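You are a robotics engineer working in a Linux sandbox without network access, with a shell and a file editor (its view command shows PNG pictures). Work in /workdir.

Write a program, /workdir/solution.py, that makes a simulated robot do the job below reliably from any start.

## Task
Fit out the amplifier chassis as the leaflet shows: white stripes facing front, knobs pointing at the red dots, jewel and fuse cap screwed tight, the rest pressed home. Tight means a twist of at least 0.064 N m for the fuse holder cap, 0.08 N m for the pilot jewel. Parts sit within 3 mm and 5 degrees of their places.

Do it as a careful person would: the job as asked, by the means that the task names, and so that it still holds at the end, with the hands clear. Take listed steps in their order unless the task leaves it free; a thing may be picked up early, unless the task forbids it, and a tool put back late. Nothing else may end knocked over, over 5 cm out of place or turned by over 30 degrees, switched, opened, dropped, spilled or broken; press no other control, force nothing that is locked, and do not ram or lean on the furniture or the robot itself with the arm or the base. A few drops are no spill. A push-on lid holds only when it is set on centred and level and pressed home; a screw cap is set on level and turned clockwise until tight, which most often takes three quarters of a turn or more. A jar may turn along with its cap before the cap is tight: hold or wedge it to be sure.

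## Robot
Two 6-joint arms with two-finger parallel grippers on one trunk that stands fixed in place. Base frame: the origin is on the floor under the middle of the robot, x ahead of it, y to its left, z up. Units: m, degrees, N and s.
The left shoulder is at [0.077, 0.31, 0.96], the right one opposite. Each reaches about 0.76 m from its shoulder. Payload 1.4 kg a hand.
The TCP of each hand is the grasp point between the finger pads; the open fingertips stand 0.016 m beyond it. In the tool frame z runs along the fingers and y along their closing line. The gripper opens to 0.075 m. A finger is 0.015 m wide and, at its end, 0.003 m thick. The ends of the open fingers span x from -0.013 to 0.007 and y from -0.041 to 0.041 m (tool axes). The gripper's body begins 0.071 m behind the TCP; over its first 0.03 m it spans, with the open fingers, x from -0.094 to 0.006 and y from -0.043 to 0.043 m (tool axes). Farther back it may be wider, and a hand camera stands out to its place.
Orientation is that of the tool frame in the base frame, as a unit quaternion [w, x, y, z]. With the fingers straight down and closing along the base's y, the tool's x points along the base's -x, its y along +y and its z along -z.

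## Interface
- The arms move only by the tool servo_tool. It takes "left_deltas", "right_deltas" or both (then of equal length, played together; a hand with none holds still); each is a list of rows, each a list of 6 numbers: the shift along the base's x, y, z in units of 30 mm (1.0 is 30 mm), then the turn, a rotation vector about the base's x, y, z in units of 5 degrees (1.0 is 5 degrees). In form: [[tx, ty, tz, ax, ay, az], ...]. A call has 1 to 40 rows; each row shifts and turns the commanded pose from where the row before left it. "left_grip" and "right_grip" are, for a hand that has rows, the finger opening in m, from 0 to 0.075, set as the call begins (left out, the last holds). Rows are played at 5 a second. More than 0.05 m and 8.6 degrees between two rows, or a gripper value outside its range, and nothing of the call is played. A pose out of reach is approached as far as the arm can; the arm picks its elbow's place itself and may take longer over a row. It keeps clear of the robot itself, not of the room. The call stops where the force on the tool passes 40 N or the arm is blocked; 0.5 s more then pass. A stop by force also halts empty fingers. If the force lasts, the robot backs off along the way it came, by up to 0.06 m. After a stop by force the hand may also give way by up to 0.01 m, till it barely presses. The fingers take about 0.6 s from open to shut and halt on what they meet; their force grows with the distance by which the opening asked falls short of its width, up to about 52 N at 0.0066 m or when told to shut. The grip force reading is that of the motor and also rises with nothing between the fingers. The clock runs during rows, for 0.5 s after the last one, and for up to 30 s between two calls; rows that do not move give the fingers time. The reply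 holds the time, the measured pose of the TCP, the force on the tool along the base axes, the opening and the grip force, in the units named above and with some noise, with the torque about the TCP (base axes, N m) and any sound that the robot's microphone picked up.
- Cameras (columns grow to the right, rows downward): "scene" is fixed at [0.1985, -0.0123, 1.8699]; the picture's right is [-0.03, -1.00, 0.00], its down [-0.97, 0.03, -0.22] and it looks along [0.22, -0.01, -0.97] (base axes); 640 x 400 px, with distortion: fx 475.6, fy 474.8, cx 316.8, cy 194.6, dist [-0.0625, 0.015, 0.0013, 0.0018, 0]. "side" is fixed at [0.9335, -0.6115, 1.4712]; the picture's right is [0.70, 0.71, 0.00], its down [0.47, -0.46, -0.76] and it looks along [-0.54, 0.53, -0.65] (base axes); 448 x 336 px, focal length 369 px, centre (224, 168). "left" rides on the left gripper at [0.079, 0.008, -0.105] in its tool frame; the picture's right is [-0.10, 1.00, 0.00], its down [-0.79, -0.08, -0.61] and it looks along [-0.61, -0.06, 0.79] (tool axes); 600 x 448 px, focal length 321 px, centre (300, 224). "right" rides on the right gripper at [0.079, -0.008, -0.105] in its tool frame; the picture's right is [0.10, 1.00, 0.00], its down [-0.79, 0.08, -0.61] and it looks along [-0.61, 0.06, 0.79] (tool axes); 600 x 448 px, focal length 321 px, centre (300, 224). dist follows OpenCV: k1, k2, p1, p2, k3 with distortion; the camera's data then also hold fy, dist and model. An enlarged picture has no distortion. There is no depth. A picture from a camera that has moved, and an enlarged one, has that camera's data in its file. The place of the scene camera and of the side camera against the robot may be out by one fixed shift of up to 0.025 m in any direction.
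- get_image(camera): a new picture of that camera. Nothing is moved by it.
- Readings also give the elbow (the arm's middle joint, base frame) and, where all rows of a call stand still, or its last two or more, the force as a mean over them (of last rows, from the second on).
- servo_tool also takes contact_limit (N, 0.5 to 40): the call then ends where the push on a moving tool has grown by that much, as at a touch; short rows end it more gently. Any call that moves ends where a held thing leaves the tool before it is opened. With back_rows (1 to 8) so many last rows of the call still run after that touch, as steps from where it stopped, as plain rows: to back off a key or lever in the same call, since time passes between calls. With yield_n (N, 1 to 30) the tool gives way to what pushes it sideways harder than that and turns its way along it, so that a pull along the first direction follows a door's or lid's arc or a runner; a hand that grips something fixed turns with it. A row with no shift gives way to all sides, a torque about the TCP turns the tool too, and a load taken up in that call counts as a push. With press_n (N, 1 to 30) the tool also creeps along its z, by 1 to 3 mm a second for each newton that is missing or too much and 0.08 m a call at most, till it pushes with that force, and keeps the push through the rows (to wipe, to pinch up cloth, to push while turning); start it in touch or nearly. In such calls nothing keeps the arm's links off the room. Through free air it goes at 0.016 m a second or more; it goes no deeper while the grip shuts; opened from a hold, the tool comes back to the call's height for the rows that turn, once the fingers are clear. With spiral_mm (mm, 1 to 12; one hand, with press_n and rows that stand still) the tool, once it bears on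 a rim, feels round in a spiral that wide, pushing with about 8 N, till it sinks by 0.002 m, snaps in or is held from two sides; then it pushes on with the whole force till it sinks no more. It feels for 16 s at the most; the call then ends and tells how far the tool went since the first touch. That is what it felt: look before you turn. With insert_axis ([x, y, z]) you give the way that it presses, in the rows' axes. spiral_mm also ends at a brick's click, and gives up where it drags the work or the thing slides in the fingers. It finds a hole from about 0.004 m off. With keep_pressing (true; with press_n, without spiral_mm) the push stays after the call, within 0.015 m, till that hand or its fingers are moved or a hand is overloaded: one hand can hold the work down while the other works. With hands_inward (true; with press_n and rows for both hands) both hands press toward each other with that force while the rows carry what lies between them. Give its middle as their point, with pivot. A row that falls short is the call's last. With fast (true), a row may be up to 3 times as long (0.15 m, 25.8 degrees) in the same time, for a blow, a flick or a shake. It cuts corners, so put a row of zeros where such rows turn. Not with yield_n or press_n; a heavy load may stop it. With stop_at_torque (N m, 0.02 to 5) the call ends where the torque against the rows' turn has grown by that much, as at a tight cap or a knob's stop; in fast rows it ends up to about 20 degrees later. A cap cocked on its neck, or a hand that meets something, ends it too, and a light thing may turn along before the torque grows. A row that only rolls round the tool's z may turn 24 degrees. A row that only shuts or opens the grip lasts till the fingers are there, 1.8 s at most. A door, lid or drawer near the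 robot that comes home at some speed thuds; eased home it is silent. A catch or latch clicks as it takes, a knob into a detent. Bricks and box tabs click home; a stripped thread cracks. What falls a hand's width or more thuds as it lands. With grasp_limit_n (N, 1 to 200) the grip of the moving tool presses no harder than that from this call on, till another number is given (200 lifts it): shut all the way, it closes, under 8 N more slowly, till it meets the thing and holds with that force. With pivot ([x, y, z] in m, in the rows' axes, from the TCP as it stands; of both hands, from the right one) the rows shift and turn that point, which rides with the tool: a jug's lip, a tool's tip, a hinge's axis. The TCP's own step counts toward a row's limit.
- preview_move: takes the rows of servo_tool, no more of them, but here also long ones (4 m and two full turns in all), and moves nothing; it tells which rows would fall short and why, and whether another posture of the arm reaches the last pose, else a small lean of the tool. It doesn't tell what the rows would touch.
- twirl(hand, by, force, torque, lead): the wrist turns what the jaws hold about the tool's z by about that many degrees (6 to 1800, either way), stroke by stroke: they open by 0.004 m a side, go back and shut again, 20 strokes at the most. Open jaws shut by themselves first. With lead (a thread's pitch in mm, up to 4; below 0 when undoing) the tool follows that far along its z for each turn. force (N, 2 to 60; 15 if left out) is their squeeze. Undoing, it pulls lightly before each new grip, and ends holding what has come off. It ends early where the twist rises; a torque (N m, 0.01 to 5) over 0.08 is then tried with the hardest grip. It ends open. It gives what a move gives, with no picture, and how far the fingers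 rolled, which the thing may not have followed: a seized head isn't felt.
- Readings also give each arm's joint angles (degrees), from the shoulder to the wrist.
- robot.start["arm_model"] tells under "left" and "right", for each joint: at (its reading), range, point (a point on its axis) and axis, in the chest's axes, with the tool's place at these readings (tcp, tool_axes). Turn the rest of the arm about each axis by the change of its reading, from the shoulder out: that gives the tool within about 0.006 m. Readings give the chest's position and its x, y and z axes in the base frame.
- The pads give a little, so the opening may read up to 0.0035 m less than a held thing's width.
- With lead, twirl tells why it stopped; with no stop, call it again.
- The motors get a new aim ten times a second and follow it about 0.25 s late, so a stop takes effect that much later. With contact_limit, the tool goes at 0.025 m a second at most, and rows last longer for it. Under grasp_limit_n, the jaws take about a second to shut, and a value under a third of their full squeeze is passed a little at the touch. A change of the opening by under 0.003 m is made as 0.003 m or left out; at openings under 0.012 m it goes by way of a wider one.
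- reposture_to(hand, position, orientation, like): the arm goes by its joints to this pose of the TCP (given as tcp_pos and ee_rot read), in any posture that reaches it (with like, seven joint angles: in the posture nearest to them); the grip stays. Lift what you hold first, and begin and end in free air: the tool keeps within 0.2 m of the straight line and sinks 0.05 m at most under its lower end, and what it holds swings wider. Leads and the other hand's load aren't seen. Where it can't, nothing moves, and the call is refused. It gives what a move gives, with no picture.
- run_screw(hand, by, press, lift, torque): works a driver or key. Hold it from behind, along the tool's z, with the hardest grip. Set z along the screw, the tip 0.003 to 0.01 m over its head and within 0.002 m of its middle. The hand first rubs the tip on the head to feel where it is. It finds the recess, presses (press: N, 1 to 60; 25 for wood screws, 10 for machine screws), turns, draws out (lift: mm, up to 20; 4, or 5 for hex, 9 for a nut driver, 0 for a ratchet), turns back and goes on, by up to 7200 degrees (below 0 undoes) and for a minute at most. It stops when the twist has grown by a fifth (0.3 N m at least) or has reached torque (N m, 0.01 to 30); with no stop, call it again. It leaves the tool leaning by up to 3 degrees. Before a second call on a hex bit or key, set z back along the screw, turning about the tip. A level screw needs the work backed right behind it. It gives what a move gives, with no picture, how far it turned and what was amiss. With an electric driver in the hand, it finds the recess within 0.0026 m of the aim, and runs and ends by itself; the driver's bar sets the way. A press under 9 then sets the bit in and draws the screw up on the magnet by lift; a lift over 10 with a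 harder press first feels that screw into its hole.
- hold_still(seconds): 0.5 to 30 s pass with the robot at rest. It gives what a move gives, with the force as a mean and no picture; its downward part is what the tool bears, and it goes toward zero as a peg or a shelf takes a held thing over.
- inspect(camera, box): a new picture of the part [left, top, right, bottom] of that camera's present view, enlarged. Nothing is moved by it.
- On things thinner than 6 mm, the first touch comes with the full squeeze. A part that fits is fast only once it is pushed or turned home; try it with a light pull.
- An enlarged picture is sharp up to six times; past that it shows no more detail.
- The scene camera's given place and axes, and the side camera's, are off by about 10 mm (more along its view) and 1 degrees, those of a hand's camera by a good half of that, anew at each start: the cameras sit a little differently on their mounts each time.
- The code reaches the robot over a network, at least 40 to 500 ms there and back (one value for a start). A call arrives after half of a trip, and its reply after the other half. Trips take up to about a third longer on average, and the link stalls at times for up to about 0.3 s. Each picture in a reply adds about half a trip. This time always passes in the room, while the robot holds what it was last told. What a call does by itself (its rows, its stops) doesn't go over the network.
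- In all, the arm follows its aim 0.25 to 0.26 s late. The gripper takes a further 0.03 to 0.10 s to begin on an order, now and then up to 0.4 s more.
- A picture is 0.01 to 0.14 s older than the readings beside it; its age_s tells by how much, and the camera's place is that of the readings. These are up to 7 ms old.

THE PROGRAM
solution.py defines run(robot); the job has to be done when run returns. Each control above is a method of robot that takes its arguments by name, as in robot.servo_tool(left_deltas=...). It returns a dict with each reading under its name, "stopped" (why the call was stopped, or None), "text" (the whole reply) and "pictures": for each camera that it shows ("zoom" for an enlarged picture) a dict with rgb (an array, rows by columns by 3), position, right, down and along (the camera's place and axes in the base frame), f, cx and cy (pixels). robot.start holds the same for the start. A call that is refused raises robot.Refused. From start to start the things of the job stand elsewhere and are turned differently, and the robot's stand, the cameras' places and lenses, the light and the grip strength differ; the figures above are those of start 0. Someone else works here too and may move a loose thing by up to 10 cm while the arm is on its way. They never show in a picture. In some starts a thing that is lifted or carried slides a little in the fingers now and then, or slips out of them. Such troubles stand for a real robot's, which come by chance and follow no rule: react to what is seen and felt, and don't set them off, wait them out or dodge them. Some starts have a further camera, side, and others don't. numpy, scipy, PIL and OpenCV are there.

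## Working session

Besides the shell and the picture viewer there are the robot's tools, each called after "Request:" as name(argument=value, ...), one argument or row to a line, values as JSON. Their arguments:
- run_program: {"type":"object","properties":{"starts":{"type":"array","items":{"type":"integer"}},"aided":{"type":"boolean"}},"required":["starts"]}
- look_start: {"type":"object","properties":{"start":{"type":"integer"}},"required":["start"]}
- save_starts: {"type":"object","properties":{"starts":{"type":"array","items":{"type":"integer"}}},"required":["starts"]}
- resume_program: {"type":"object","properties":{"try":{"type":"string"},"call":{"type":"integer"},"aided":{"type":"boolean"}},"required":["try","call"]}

Start 0 reads:
t: 0.0
left_tcp_pos: [0.2707, 0.4476, 0.9894]
left_ee_rot: [0.0, -0.001, 1.0, 0.006]
left_ft_force: [-0.3, -0.1, -0.2]
left_wrist_torque: [0.03, 0.02, 0.03]
left_grip_width: 0.075
left_gripper_force: 0.0
left_joint angles: [-29.8, 4.5, 0.0, 97.8, 77.3, 90.6, -29.7]
left_elbow: [0.095, 0.3198, 1.2232]
right_tcp_pos: [0.25, -0.4762, 1.0138]
right_ee_rot: [-0.001, 0.0, 1.0, -0.007]
right_ft_force: [-0.8, -0.2, 0.2]
right_wrist_torque: [-0.01, -0.01, -0.03]
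right_grip_width: 0.075
right_gripper_force: 0.1
right_joint angles: [-36.5, 4.6, 0.0, 92.1, 82.9, 90.7, -36.5]
right_elbow: [0.0929, -0.3252, 1.223]
chest position: [-0.0001, -0.0001, 0.9599]
chest axes: [[1.0, -0.0004, 0.0], [0.0004, 1.0, 0.0], [0.0, 0.0, 1.0]]
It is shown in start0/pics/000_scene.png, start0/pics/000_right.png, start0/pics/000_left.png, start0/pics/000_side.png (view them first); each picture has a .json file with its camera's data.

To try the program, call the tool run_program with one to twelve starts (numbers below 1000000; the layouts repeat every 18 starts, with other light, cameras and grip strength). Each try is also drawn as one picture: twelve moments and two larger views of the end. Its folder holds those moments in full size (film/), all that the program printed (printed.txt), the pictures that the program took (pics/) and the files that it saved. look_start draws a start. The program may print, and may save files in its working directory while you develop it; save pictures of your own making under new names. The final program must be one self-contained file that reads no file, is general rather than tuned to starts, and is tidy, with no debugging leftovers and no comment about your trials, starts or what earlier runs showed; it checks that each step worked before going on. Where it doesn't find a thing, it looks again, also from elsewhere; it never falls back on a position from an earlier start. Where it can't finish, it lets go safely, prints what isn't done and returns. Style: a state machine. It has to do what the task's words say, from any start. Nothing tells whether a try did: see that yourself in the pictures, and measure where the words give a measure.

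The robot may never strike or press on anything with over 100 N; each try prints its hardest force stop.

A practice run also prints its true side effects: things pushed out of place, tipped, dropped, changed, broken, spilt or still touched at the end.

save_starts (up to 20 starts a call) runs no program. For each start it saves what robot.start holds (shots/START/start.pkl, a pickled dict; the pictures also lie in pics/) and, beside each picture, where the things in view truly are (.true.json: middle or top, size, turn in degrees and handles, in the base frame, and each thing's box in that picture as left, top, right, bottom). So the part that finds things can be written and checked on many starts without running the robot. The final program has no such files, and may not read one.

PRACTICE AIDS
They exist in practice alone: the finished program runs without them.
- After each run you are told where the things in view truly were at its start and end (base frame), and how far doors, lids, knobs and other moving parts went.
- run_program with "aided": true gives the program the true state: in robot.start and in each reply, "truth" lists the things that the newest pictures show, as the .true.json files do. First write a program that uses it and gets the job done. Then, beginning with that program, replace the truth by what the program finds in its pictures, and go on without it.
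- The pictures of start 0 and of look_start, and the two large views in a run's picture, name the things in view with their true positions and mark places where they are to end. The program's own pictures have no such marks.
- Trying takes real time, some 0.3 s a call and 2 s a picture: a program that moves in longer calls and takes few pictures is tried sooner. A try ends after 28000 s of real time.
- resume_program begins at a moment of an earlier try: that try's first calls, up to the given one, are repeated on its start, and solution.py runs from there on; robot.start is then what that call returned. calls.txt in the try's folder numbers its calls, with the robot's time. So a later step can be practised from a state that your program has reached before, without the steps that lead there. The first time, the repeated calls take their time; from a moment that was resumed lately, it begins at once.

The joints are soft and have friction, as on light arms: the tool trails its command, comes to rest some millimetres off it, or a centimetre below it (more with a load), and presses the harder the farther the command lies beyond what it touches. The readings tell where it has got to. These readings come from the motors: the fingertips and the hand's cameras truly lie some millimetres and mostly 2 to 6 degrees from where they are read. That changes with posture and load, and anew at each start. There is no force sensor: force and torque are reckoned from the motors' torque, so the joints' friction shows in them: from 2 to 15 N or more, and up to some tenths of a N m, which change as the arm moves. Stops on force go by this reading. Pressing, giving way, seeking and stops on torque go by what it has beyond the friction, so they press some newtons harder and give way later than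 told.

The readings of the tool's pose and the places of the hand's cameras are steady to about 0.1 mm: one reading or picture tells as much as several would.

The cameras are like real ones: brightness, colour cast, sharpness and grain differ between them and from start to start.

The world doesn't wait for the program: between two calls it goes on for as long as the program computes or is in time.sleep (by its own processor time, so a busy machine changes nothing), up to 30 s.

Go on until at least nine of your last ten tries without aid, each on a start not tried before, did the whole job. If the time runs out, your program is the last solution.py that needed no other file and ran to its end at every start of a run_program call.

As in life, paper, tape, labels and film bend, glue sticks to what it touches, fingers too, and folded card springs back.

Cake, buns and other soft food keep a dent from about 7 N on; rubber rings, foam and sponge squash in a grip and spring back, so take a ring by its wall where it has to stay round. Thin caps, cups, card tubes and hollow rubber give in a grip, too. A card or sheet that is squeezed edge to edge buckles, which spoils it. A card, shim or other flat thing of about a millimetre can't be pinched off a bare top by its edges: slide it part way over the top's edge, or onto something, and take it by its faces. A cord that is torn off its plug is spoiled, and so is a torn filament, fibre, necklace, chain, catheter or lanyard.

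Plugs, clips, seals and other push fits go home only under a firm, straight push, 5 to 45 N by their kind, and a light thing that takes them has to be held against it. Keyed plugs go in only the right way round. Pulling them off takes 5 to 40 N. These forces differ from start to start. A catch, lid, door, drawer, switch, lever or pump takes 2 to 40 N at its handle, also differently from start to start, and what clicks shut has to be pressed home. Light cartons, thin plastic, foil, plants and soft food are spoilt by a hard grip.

```bash
cd /workdir; ls -laR . | head -60; nproc; free -g; python3 -V; python3 -c "import numpy, scipy, cv2; print(numpy.__version__, scipy.__version__, cv2.__version__)"; pip list 2>/dev/null
```

```text
.:
total 16
drwxr-xr-x  4 agent agent 4096 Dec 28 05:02 .
drwxr-xr-x 22 root  root  4096 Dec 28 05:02 ..
drwxr-xr-x  2 agent agent 4096 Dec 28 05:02 pics
drwxr-xr-x  3 agent agent 4096 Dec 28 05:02 start0

./pics:
total 8
drwxr-xr-x 2 agent agent 4096 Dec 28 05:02 .
drwxr-xr-x 4 agent agent 4096 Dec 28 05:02 ..

./start0:
total 12
drwxr-xr-x 3 agent agent 4096 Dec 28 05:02 .
drwxr-xr-x 4 agent agent 4096 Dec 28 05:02 ..
drwxr-xr-x 2 agent agent 4096 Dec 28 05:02 pics

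./start0/pics:
total 1424
drwxr-xr-x 2 agent agent   4096 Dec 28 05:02 .
drwxr-xr-x 3 agent agent   4096 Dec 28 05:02 ..
-rw-r--r-- 1 agent agent    197 Jan  1  1970 000_left.json
-rw-r--r-- 1 agent agent 311799 Jan  1  1970 000_left.png
-rw-r--r-- 1 agent agent    199 Jan  1  1970 000_right.json
-rw-r--r-- 1 agent agent 406895 Jan  1  1970 000_right.png
-rw-r--r-- 1 agent agent    275 Jan  1  1970 000_scene.json
-rw-r--r-- 1 agent agent 418614 Jan  1  1970 000_scene.png
-rw-r--r-- 1 agent agent    197 Jan  1  1970 000_side.json
-rw-r--r-- 1 agent agent 285001 Jan  1  1970 000_side.png
2
               total        used        free      shared  buff/cache   available
Mem:               3           0           3           0           0           3
Swap:              0           0           0
Python 3.13.15
2.3.5 1.16.1 4.12.0
```

View /workdir/start0/pics/000_scene.png

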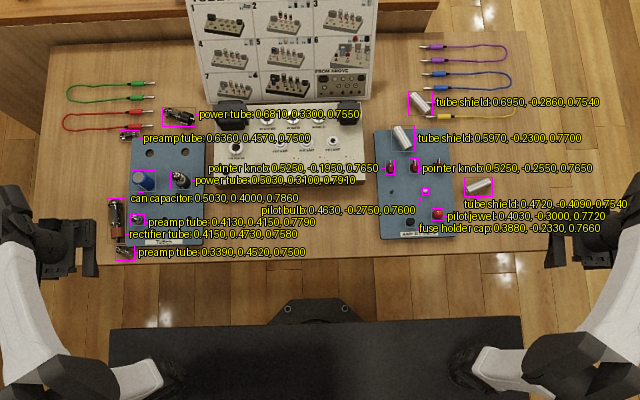

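View /workdir/start0/pics/000_right.png

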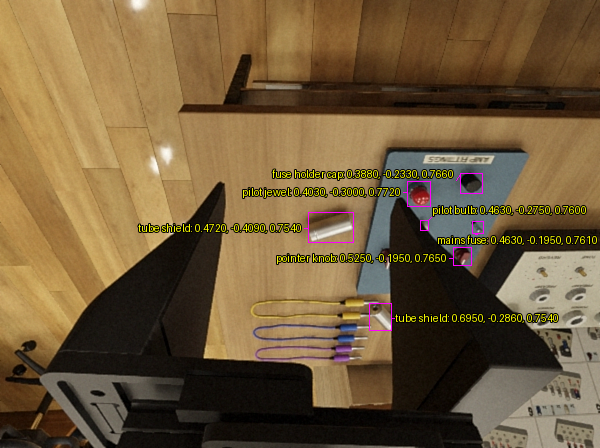

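View /workdir/start0/pics/000_left.png

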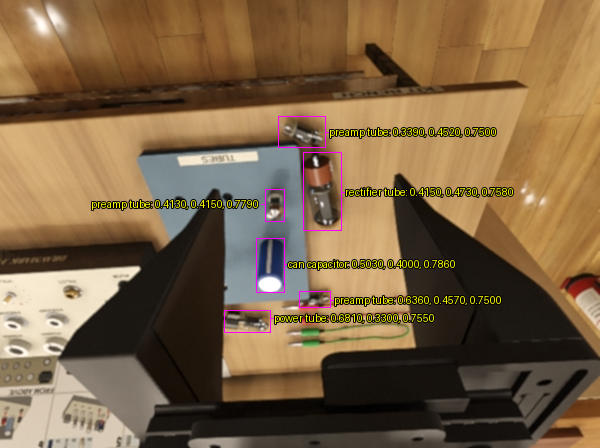

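View /workdir/start0/pics/000_side.png

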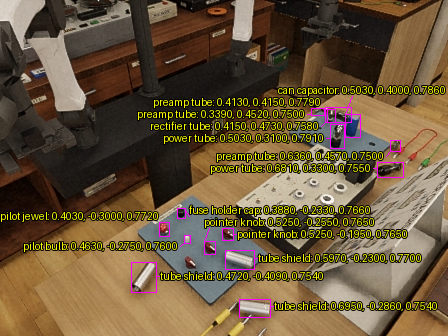

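Request:
save_starts(
  starts=[0,1,2,3,4,5,6,7,8,9,10,11,12,13,14,15,16,17],
)

```text
shots/0: start.pkl, pics/000_scene.true.json, pics/000_right.true.json, pics/000_left.true.json, pics/000_side.true.json
shots/1: start.pkl, pics/000_scene.true.json, pics/000_right.true.json, pics/000_left.true.json, pics/000_side.true.json
shots/2: start.pkl, pics/000_scene.true.json, pics/000_right.true.json, pics/000_left.true.json, pics/000_side.true.json
shots/3: start.pkl, pics/000_scene.true.json, pics/000_right.true.json, pics/000_left.true.json, pics/000_side.true.json
shots/4: start.pkl, pics/000_scene.true.json, pics/000_right.true.json, pics/000_left.true.json, pics/000_side.true.json
shots/5: start.pkl, pics/000_scene.true.json, pics/000_right.true.json, pics/000_left.true.json, pics/000_side.true.json
shots/6: start.pkl, pics/000_scene.true.json, pics/000_right.true.json, pics/000_left.true.json, pics/000_side.true.json
shots/7: start.pkl, pics/000_scene.true.json, pics/000_right.true.json, pics/000_left.true.json, pics/000_side.true.json
shots/8: start.pkl, pics/000_scene.true.json, pics/000_right.true.json, pics/000_left.true.json, pics/000_side.true.json
shots/9: start.pkl, pics/000_scene.true.json, pics/000_right.true.json, pics/000_left.true.json, pics/000_side.true.json
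shots/10: start.pkl, pics/000_scene.true.json, pics/000_right.true.json, pics/000_left.true.json, pics/000_side.true.json
shots/11: start.pkl, pics/000_scene.true.json, pics/000_right.true.json, pics/000_left.true.json, pics/000_side.true.json
shots/12: start.pkl, pics/000_scene.true.json, pics/000_right.true.json, pics/000_left.true.json, pics/000_side.true.json
shots/13: start.pkl, pics/000_scene.true.json, pics/000_right.true.json, pics/000_left.true.json, pics/000_side.true.json
shots/14: start.pkl, pics/000_scene.true.json, pics/000_right.true.json, pics/000_left.true.json, pics/000_side.true.json
shots/15: start.pkl, pics/000_scene.true.json, pics/000_right.true.json, pics/000_left.true.json, pics/000_side.true.json
shots/16: start.pkl, pics/000_scene.true.json, pics/000_right.true.json, pics/000_left.true.json, pics/000_side.true.json
shots/17: start.pkl, pics/000_scene.true.json, pics/000_right.true.json, pics/000_left.true.json, pics/000_side.true.json
```

```bash
cd /workdir; cat start0/pics/*.json; ls -R | head -80; which gcc g++ cc clang; python3 -m pip list 2>/dev/null
```

```text
{"position": [0.1914, 0.4532, 1.0944], "right": [0.0953, 0.9954, 0.0126], "down": [0.7869, -0.083, 0.6115], "along": [0.6097, -0.0483, -0.7912], "f": 321.0, "cx": 300.0, "cy": 224.0, "age_s": 0.02}{"position": [0.1721, -0.4825, 1.1186], "right": [-0.0982, 0.9951, -0.0146], "down": [0.7886, 0.0868, 0.6088], "along": [0.607, 0.0482, -0.7932], "f": 321.0, "cx": 300.0, "cy": 224.0, "age_s": 0.028}{"position": [0.1985, -0.0123, 1.8699], "right": [-0.0313, -0.9995, 0.0], "down": [-0.9739, 0.0305, -0.2249], "along": [0.2248, -0.007, -0.9744], "f": 475.6, "cx": 316.8, "cy": 194.6, "fy": 474.8, "dist": [-0.0625, 0.015, 0.0013, 0.0018, 0], "model": "radial", "age_s": 0.04}{"position": [0.9335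, -0.6115, 1.4712], "right": [0.7016, 0.7126, 0.0], "down": [0.4661, -0.4589, -0.7564], "along": [-0.539, 0.5307, -0.6541], "f": 368.9, "cx": 224.0, "cy": 168.0, "age_s": 0.039}.:
pics
shots
start0

./pics:

./shots:
0
1
10
11
12
13
14
15
16
17
2
3
4
5
6
7
8
9

./shots/0:
pics
start.pkl

./shots/0/pics:
000_left.json
000_left.png
000_left.true.json
000_right.json
000_right.png
000_right.true.json
000_scene.json
000_scene.png
000_scene.true.json
000_side.json
000_side.png
000_side.true.json

./shots/1:
pics
start.pkl

./shots/1/pics:
000_left.json
000_left.png
000_left.true.json
000_right.json
000_right.png
000_right.true.json
000_scene.json
000_scene.png
000_scene.true.json
000_side.json
000_side.png
000_side.true.json

./shots/10:
pics
start.pkl

./shots/10/pics:
000_left.json
000_left.png
000_left.true.json
000_right.json
000_right.png
000_right.true.json
000_scene.json
000_scene.png
000_scene.true.json
000_side.json
000_side.png
000_side.true.jsonwhich: no gcc in (/usr/local/sbin:/usr/local/bin:/usr/sbin:/usr/bin:/sbin:/bin)
which: no g++ in (/usr/local/sbin:/usr/local/bin:/usr/sbin:/usr/bin:/sbin:/bin)
which: no cc in (/usr/local/sbin:/usr/local/bin:/usr/sbin:/usr/bin:/sbin:/bin)
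which: no clang in (/usr/local/sbin:/usr/local/bin:/usr/sbin:/usr/bin:/sbin:/bin)
```

```bash
cd /workdir; cat shots/0/pics/000_scene.true.json; echo; python3 -c "
import pickle, pprint, numpy as np
s=pickle.load(open('shots/0/start.pkl','rb'))
def sh(d,ind=0):
    for k,v in d.items():
        if isinstance(v,dict):
            print(' '*ind+k+':'); sh(v,ind+2)
        elif isinstance(v,np.ndarray) and v.size>20: print(' '*ind+k, v.shape, v.dtype)
        else: print(' '*ind+k, repr(v))
sh(s)
"; ls shots/*/pics | grep -c side.png
```

```text
{"time_s": 0.0, "things": [{"name": "mains fuse", "centre": [0.463, -0.195, 0.761], "size": [0.006, 0.006, 0.032], "yaw": -90.0, "tilt": 0, "foot_top_z": [0.745, 0.777]}, {"name": "rectifier tube", "centre": [0.415, 0.473, 0.758], "size": [0.037, 0.037, 0.109], "yaw": -171.0, "tilt": 90, "foot_top_z": [0.74, 0.777], "box": [107, 198, 125, 243]}, {"name": "power tube", "centre": [0.681, 0.33, 0.755], "size": [0.032, 0.032, 0.089], "yaw": -14.0, "tilt": 92, "foot_top_z": [0.734, 0.776], "box": [162, 107, 195, 126]}, {"name": "power tube", "centre": [0.503, 0.31, 0.791], "size": [0.032, 0.032, 0.089], "yaw": -90.0, "tilt": 0, "foot_top_z": [0.746, 0.835], "box": [170, 171, 191, 189]}, {"name": "preamp tube", "centre": [0.413, 0.415, 0.779], "size": [0.021, 0.021, 0.057], "yaw": -90.0, "tilt": 0, "foot_top_z": [0.751, 0.808], "box": [130, 214, 144, 225]}, {"name": "preamp tube", "centre": [0.339, 0.452, 0.75], "size": [0.021, 0.021, 0.057], "yaw": 62.0, "tilt": 90, "foot_top_z": [0.74, 0.761], "box": [115, 245, 134, 260]}, {"name": "preamp tube", "centre": [0.636, 0.457, 0.75], "size": [0.021, 0.021, 0.057], "yaw": 100.0, "tilt": 90, "foot_top_z": [0.74, 0.761], "box": [119, 130, 139, 141]}, {"name": "tube shield", "centre": [0.597, -0.23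, 0.77], "size": [0.027, 0.027, 0.062], "yaw": -65.0, "tilt": 90, "foot_top_z": [0.751, 0.789], "box": [391, 125, 414, 151]}, {"name": "tube shield", "centre": [0.695, -0.286, 0.754], "size": [0.027, 0.027, 0.062], "yaw": 127.0, "tilt": 90, "foot_top_z": [0.734, 0.773], "box": [408, 91, 432, 115]}, {"name": "tube shield", "centre": [0.472, -0.409, 0.754], "size": [0.027, 0.027, 0.062], "yaw": 22.0, "tilt": 90, "foot_top_z": [0.734, 0.773], "box": [464, 177, 492, 196]}, {"name": "can capacitor", "centre": [0.503, 0.4, 0.786], "size": [0.035, 0.035, 0.08], "yaw": -90.0, "tilt": 0, "foot_top_z": [0.746, 0.826], "box": [131, 170, 155, 191]}, {"name": "pilot bulb", "centre": [0.463, -0.275, 0.76], "size": [0.012, 0.012, 0.026], "yaw": -90.0, "tilt": 0, "foot_top_z": [0.747, 0.773], "box": [422, 188, 428, 194]}, {"name": "fuse holder cap", "centre": [0.388, -0.233, 0.766], "size": [0.019, 0.019, 0.02], "yaw": 76.0, "tilt": 0, "foot_top_z": [0.756, 0.776], "box": [405, 217, 415, 227]}, {"name": "pilot jewel", "centre": [0.403, -0.3, 0.772], "size": [0.024, 0.024, 0.032], "yaw": -90.0, "tilt": 0, "foot_top_z": [0.756, 0.788], "box": [431, 208, 443, 220]}, {"name": "pointer knob", "centre": [0.525, -0.195, 0.765], "size": [0.021, 0.033, 0.018], "yaw": -90.0, "tilt": 0, "foot_top_z": [0.756, 0.774], "box": [385, 159, 394, 174]}, {"name": "pointer knob", "centre": [0.525, -0.255, 0.765], "size": [0.021, 0.033, 0.018], "yaw": -90.0, "tilt": 0, "foot_top_z": [0.756, 0.774], "box": [409, 158, 418, 173]}]}
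stopped None
text 't: 0.0\nleft_tcp_pos: [0.2707, 0.4476, 0.9894]\nleft_ee_rot: [0.0, -0.001, 1.0, 0.006]\nleft_ft_force: [-0.3, -0.1, -0.2]\nleft_wrist_torque: [0.03, 0.02, 0.03]\nleft_grip_width: 0.075\nleft_gripper_force: 0.0\nleft_joint angles: [-29.8, 4.5, 0.0, 97.8, 77.3, 90.6, -29.7]\nleft_elbow: [0.095, 0.3198, 1.2232]\nright_tcp_pos: [0.25, -0.4762, 1.0138]\nright_ee_rot: [-0.001, 0.0, 1.0, -0.007]\nright_ft_force: [-0.8, -0.2, 0.2]\nright_wrist_torque: [-0.01, -0.01, -0.03]\nright_grip_width: 0.075\nright_gripper_force: 0.1\nright_joint angles: [-36.5, 4.6, 0.0, 92.1, 82.9, 90.7, -36.5]\nright_elbow: [0.0929, -0.3252, 1.223]\nchest position: [-0.0001, -0.0001, 0.9599]\nchest axes: [[1.0, -0.0004, 0.0], [0.0004, 1.0, 0.0], [0.0, 0.0, 1.0]]'
t 0.0
left_tcp_pos [0.2707, 0.4476, 0.9894]
left_ee_rot [0.0, -0.001, 1.0, 0.006]
left_ft_force [-0.3, -0.1, -0.2]
left_wrist_torque [0.03, 0.02, 0.03]
left_grip_width 0.075
left_gripper_force 0.0
left_joint angles [-29.8, 4.5, 0.0, 97.8, 77.3, 90.6, -29.7]
left_elbow [0.095, 0.3198, 1.2232]
right_tcp_pos [0.25, -0.4762, 1.0138]
right_ee_rot [-0.001, 0.0, 1.0, -0.007]
right_ft_force [-0.8, -0.2, 0.2]
right_wrist_torque [-0.01, -0.01, -0.03]
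right_grip_width 0.075
right_gripper_force 0.1
right_joint angles [-36.5, 4.6, 0.0, 92.1, 82.9, 90.7, -36.5]
right_elbow [0.0929, -0.3252, 1.223]
chest position [-0.0001, -0.0001, 0.9599]
chest axes [[1.0, -0.0004, 0.0], [0.0004, 1.0, 0.0], [0.0, 0.0, 1.0]]
pictures:
  scene:
    position array([ 0.1985, -0.0123,  1.8699])
    right array([-0.0313, -0.9995,  0.    ])
    down array([-0.9739,  0.0305, -0.2249])
    along array([ 0.2248, -0.007 , -0.9744])
    f 475.6
    cx 316.8
    cy 194.6
    fy 474.8
    dist array([-0.0625,  0.015 ,  0.0013,  0.0018,  0.    ])
    model 'radial'
    age_s 0.04
    rgb (400, 640, 3) uint8
  right:
    position array([ 0.1721, -0.4825,  1.1186])
    right array([-0.0982,  0.9951, -0.0146])
    down array([0.7886, 0.0868, 0.6088])
    along array([ 0.607 ,  0.0482, -0.7932])
    f 321.0
    cx 300.0
    cy 224.0
    age_s 0.028
    rgb (448, 600, 3) uint8
  left:
    position array([0.1914, 0.4532, 1.0944])
    right array([0.0953, 0.9954, 0.0126])
    down array([ 0.7869, -0.083 ,  0.6115])
    along array([ 0.6097, -0.0483, -0.7912])
    f 321.0
    cx 300.0
    cy 224.0
    age_s 0.02
    rgb (448, 600, 3) uint8
  side:
    position array([ 0.9335, -0.6115,  1.4712])
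    right array([0.7016, 0.7126, 0.    ])
    down array([ 0.4661, -0.4589, -0.7564])
    along array([-0.539 ,  0.5307, -0.6541])
    f 368.9
    cx 224.0
    cy 168.0
    age_s 0.039
    rgb (336, 448, 3) uint8
arm_model:
  left:
    at [-29.78, 4.46, 0.01, 97.85, 77.29, 90.62, -29.68]
    range [[-148.0, 173.0], [-88.0, 118.0], [0.0, 0.0], [2.0, 175.0], [-88.0, 88.0], [2.0, 178.0], [-118.0, 118.0]]
    point [[0.06, 0.3, -0.0409], [0.0774, 0.3099, 0.0], [0.0774, 0.3099, 0.0], [0.0952, 0.3201, 0.2632], [0.314, 0.4453, 0.2696], [0.3488, 0.4652, 0.1959], [0.3145, 0.4461, 0.1603]]
    axis [[0.0, 0.0, -1.0], [-0.4966, 0.868, 0.0], [0.0, 0.0, 0.0], [-0.4966, 0.868, 0.0], [-0.4966, 0.868, 0.0], [0.8679, 0.4966, 0.0071], [-0.0008, -0.0129, 0.9999]]
    slides [False, False, False, False, False, False, False]
    tcp [0.2706, 0.4477, 0.0293]
    tool_axes [[-1.0, -0.0017, -0.0008], [-0.0017, 0.9999, 0.0129], [0.0008, 0.0129, -0.9999]]
  right:
    at [-36.53, 4.64, 0.0, 92.1, 82.87, 90.74, -36.53]
    range [[-148.0, 173.0], [-88.0, 118.0], [0.0, 0.0], [2.0, 175.0], [-88.0, 88.0], [2.0, 178.0], [-118.0, 118.0]]
    point [[0.06, -0.3, -0.0409], [0.0761, -0.3119, 0.0], [0.0761, -0.3119, 0.0], [0.0933, -0.3246, 0.2631], [0.2944, -0.4736, 0.2939], [0.3266, -0.4974, 0.2202], [0.2947, -0.4744, 0.1847]]
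    axis [[0.0, 0.0, 1.0], [0.5952, 0.8036, 0.0], [0.0, 0.0, 0.0], [0.5952, 0.8036, 0.0], [0.5952, 0.8036, 0.0], [-0.8036, 0.5952, -0.0067], [-0.0024, -0.0144, -0.9999]]
    slides [False, False, False, False, False, False, False]
    tcp [0.2504, -0.4763, 0.0538]
    tool_axes [[-1.0, 0.0, 0.0024], [0.0, 0.9999, -0.0144], [-0.0024, -0.0144, -0.9999]]
18
```

View /workdir/shots/0/pics/000_scene.png

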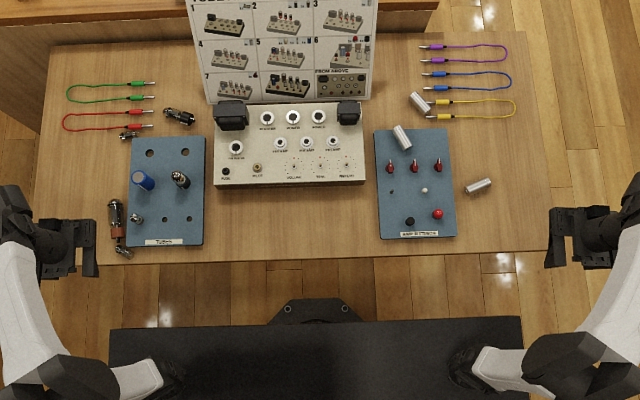

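```bash
cd /workdir; mkdir -p dev/v; python3 -c "
import cv2, numpy as np
for k in range(3):
    ims=[cv2.imread(f'shots/{i}/pics/000_scene.png') for i in range(6*k,6*k+6)]
    print([i.shape for i in ims])
    ims=[cv2.putText(cv2.resize(im,(640,400)),str(6*k+j),(5,390),0,1,(0,255,255),2) for j,im in enumerate(ims)]
    cv2.imwrite(f'dev/v/m{k}.png', np.vstack([np.hstack(ims[2*r:2*r+2]) for r in range(3)]))
"
python3 -c "
import json
for i in range(18):
    print('---',i, open(f'shots/{i}/pics/000_scene.json').read())
"; ls shots/*/pics/000_side.png
```

```text
[(400, 640, 3), (400, 640, 3), (400, 640, 3), (400, 640, 3), (400, 640, 3), (400, 640, 3)]
[(400, 640, 3), (400, 640, 3), (400, 640, 3), (400, 640, 3), (400, 640, 3), (400, 640, 3)]
[(400, 640, 3), (400, 640, 3), (400, 640, 3), (400, 640, 3), (400, 640, 3), (400, 640, 3)]
--- 0 {"position": [0.1985, -0.0123, 1.8699], "right": [-0.0313, -0.9995, 0.0], "down": [-0.9739, 0.0305, -0.2249], "along": [0.2248, -0.007, -0.9744], "f": 475.6, "cx": 316.8, "cy": 194.6, "fy": 474.8, "dist": [-0.0625, 0.015, 0.0013, 0.0018, 0], "model": "radial", "age_s": 0.04}
--- 1 {"position": [0.2376, -0.1732, 1.8912], "right": [0.5957, -0.8032, 0.0], "down": [-0.7791, -0.5778, -0.2432], "along": [0.1954, 0.1449, -0.97], "f": 419.1, "cx": 316.8, "cy": 194.6, "fy": 418.4, "dist": [-0.0625, 0.015, 0.0013, 0.0018, 0], "model": "radial", "age_s": 0.061}
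--- 2 {"position": [0.7089, -0.0964, 1.8637], "right": [0.0922, 0.9957, 0.0], "down": [0.964, -0.0893, -0.2503], "along": [-0.2493, 0.0231, -0.9682], "f": 513.4, "cx": 316.8, "cy": 194.6, "fy": 512.6, "dist": [-0.0625, 0.015, 0.0013, 0.0018, 0], "model": "radial", "age_s": 0.085}
--- 3 {"position": [0.2422, 0.0463, 1.8913], "right": [-0.1316, -0.9913, 0.0], "down": [-0.9735, 0.1292, -0.1888], "along": [0.1872, -0.0248, -0.982], "f": 483.3, "cx": 316.8, "cy": 194.6, "fy": 482.5, "dist": [-0.0625, 0.015, 0.0013, 0.0018, 0], "model": "radial", "age_s": 0.056}
--- 4 {"position": [0.1849, -0.1662, 1.8597], "right": [0.7411, -0.6714, 0.0], "down": [-0.6452, -0.7122, -0.2765], "along": [0.1857, 0.2049, -0.961], "f": 424.7, "cx": 316.8, "cy": 194.6, "fy": 424.0, "dist": [-0.0625, 0.015, 0.0013, 0.0018, 0], "model": "radial", "age_s": 0.102}
--- 5 {"position": [0.1885, 0.1005, 1.8577], "right": [-0.4741, -0.8804, 0.0], "down": [-0.8369, 0.4507, -0.3107], "along": [0.2736, -0.1473, -0.9505], "f": 473.1, "cx": 316.8, "cy": 194.6, "fy": 472.3, "dist": [-0.0625, 0.015, 0.0013, 0.0018, 0], "model": "radial", "age_s": 0.032}
--- 6 {"position": [0.2606, 0.0142, 1.9029], "right": [0.3462, -0.9382, 0.0], "down": [-0.9265, -0.3419, -0.1572], "along": [0.1475, 0.0544, -0.9876], "f": 452.0, "cx": 316.8, "cy": 194.6, "fy": 451.3, "dist": [-0.0625, 0.015, 0.0013, 0.0018, 0], "model": "radial", "age_s": 0.129}
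--- 7 {"position": [0.2443, 0.0547, 1.8824], "right": [-0.484, -0.8751, 0.0], "down": [-0.8628, 0.4772, -0.1668], "along": [0.146, -0.0807, -0.986], "f": 453.8, "cx": 316.8, "cy": 194.6, "fy": 453.0, "dist": [-0.0625, 0.015, 0.0013, 0.0018, 0], "model": "radial", "age_s": 0.112}
--- 8 {"position": [0.143, 0.0118, 1.8671], "right": [-0.1439, -0.9896, 0.0], "down": [-0.9428, 0.1371, -0.3038], "along": [0.3006, -0.0437, -0.9527], "f": 477.9, "cx": 316.8, "cy": 194.6, "fy": 477.1, "dist": [-0.0625, 0.015, 0.0013, 0.0018, 0], "model": "radial", "age_s": 0.092}
--- 9 {"position": [0.1876, 0.1753, 1.8707], "right": [-0.5319, -0.8468, 0.0], "down": [-0.8086, 0.508, -0.2968], "along": [0.2514, -0.1579, -0.9549], "f": 509.1, "cx": 316.8, "cy": 194.6, "fy": 508.2, "dist": [-0.0625, 0.015, 0.0013, 0.0018, 0], "model": "radial", "age_s": 0.036}
--- 10 {"position": [0.2088, -0.2896, 1.8653], "right": [0.7554, -0.6553, 0.0], "down": [-0.6122, -0.7057, -0.3566], "along": [0.2337, 0.2694, -0.9343], "f": 430.1, "cx": 316.8, "cy": 194.6, "fy": 429.4, "dist": [-0.0625, 0.015, 0.0013, 0.0018, 0], "model": "radial", "age_s": 0.043}
--- 11 {"position": [0.2564, -0.2819, 1.8132], "right": [0.6973, -0.7168, 0.0], "down": [-0.7011, -0.682, -0.2081], "along": [0.1492, 0.1451, -0.9781], "f": 321.6, "cx": 316.8, "cy": 194.6, "fy": 321.1, "dist": [-0.0625, 0.015, 0.0013, 0.0018, 0], "model": "radial", "age_s": 0.093}
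--- 12 {"position": [0.2714, -0.049, 1.8473], "right": [-0.1175, -0.9931, 0.0], "down": [-0.9826, 0.1162, -0.145], "along": [0.1439, -0.017, -0.9894], "f": 462.0, "cx": 316.8, "cy": 194.6, "fy": 461.2, "dist": [-0.0625, 0.015, 0.0013, 0.0018, 0], "model": "radial", "age_s": 0.05}
--- 13 {"position": [0.2347, 0.312, 1.7579], "right": [-0.8182, -0.5749, 0.0], "down": [-0.5294, 0.7534, -0.3901], "along": [0.2243, -0.3192, -0.9208], "f": 383.3, "cx": 316.8, "cy": 194.6, "fy": 382.6, "dist": [-0.0625, 0.015, 0.0013, 0.0018, 0], "model": "radial", "age_s": 0.097}
--- 14 {"position": [0.1832, -0.2829, 1.8029], "right": [0.6922, -0.7217, 0.0], "down": [-0.6726, -0.6452, -0.3624], "along": [0.2615, 0.2509, -0.932], "f": 449.9, "cx": 316.8, "cy": 194.6, "fy": 449.1, "dist": [-0.0625, 0.015, 0.0013, 0.0018, 0], "model": "radial", "age_s": 0.089}
--- 15 {"position": [0.8064, -0.0024, 1.7965], "right": [0.0215, 0.9998, 0.0], "down": [0.923, -0.0199, -0.3843], "along": [-0.3843, 0.0083, -0.9232], "f": 508.2, "cx": 316.8, "cy": 194.6, "fy": 507.3, "dist": [-0.0625, 0.015, 0.0013, 0.0018, 0], "model": "radial", "age_s": 0.07}
--- 16 {"position": [0.2427, 0.0265, 1.8919], "right": [0.1049, -0.9945, 0.0], "down": [-0.9788, -0.1033, -0.1769], "along": [0.176, 0.0186, -0.9842], "f": 500.8, "cx": 316.8, "cy": 194.6, "fy": 499.9, "dist": [-0.0625, 0.015, 0.0013, 0.0018, 0], "model": "radial", "age_s": 0.07}
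--- 17 {"position": [0.2061, 0.0621, 1.8967], "right": [-0.5798, -0.8147, 0.0], "down": [-0.7976, 0.5676, -0.2043], "along": [0.1664, -0.1184, -0.9789], "f": 443.4, "cx": 316.8, "cy": 194.6, "fy": 442.6, "dist": [-0.0625, 0.015, 0.0013, 0.0018, 0], "model": "radial", "age_s": 0.032}
shots/0/pics/000_side.png
shots/1/pics/000_side.png
shots/10/pics/000_side.png
shots/11/pics/000_side.png
shots/12/pics/000_side.png
shots/13/pics/000_side.png
shots/14/pics/000_side.png
shots/15/pics/000_side.png
shots/16/pics/000_side.png
shots/17/pics/000_side.png
shots/2/pics/000_side.png
shots/3/pics/000_side.png
shots/4/pics/000_side.png
shots/5/pics/000_side.png
shots/6/pics/000_side.png
shots/7/pics/000_side.png
shots/8/pics/000_side.png
shots/9/pics/000_side.png
```

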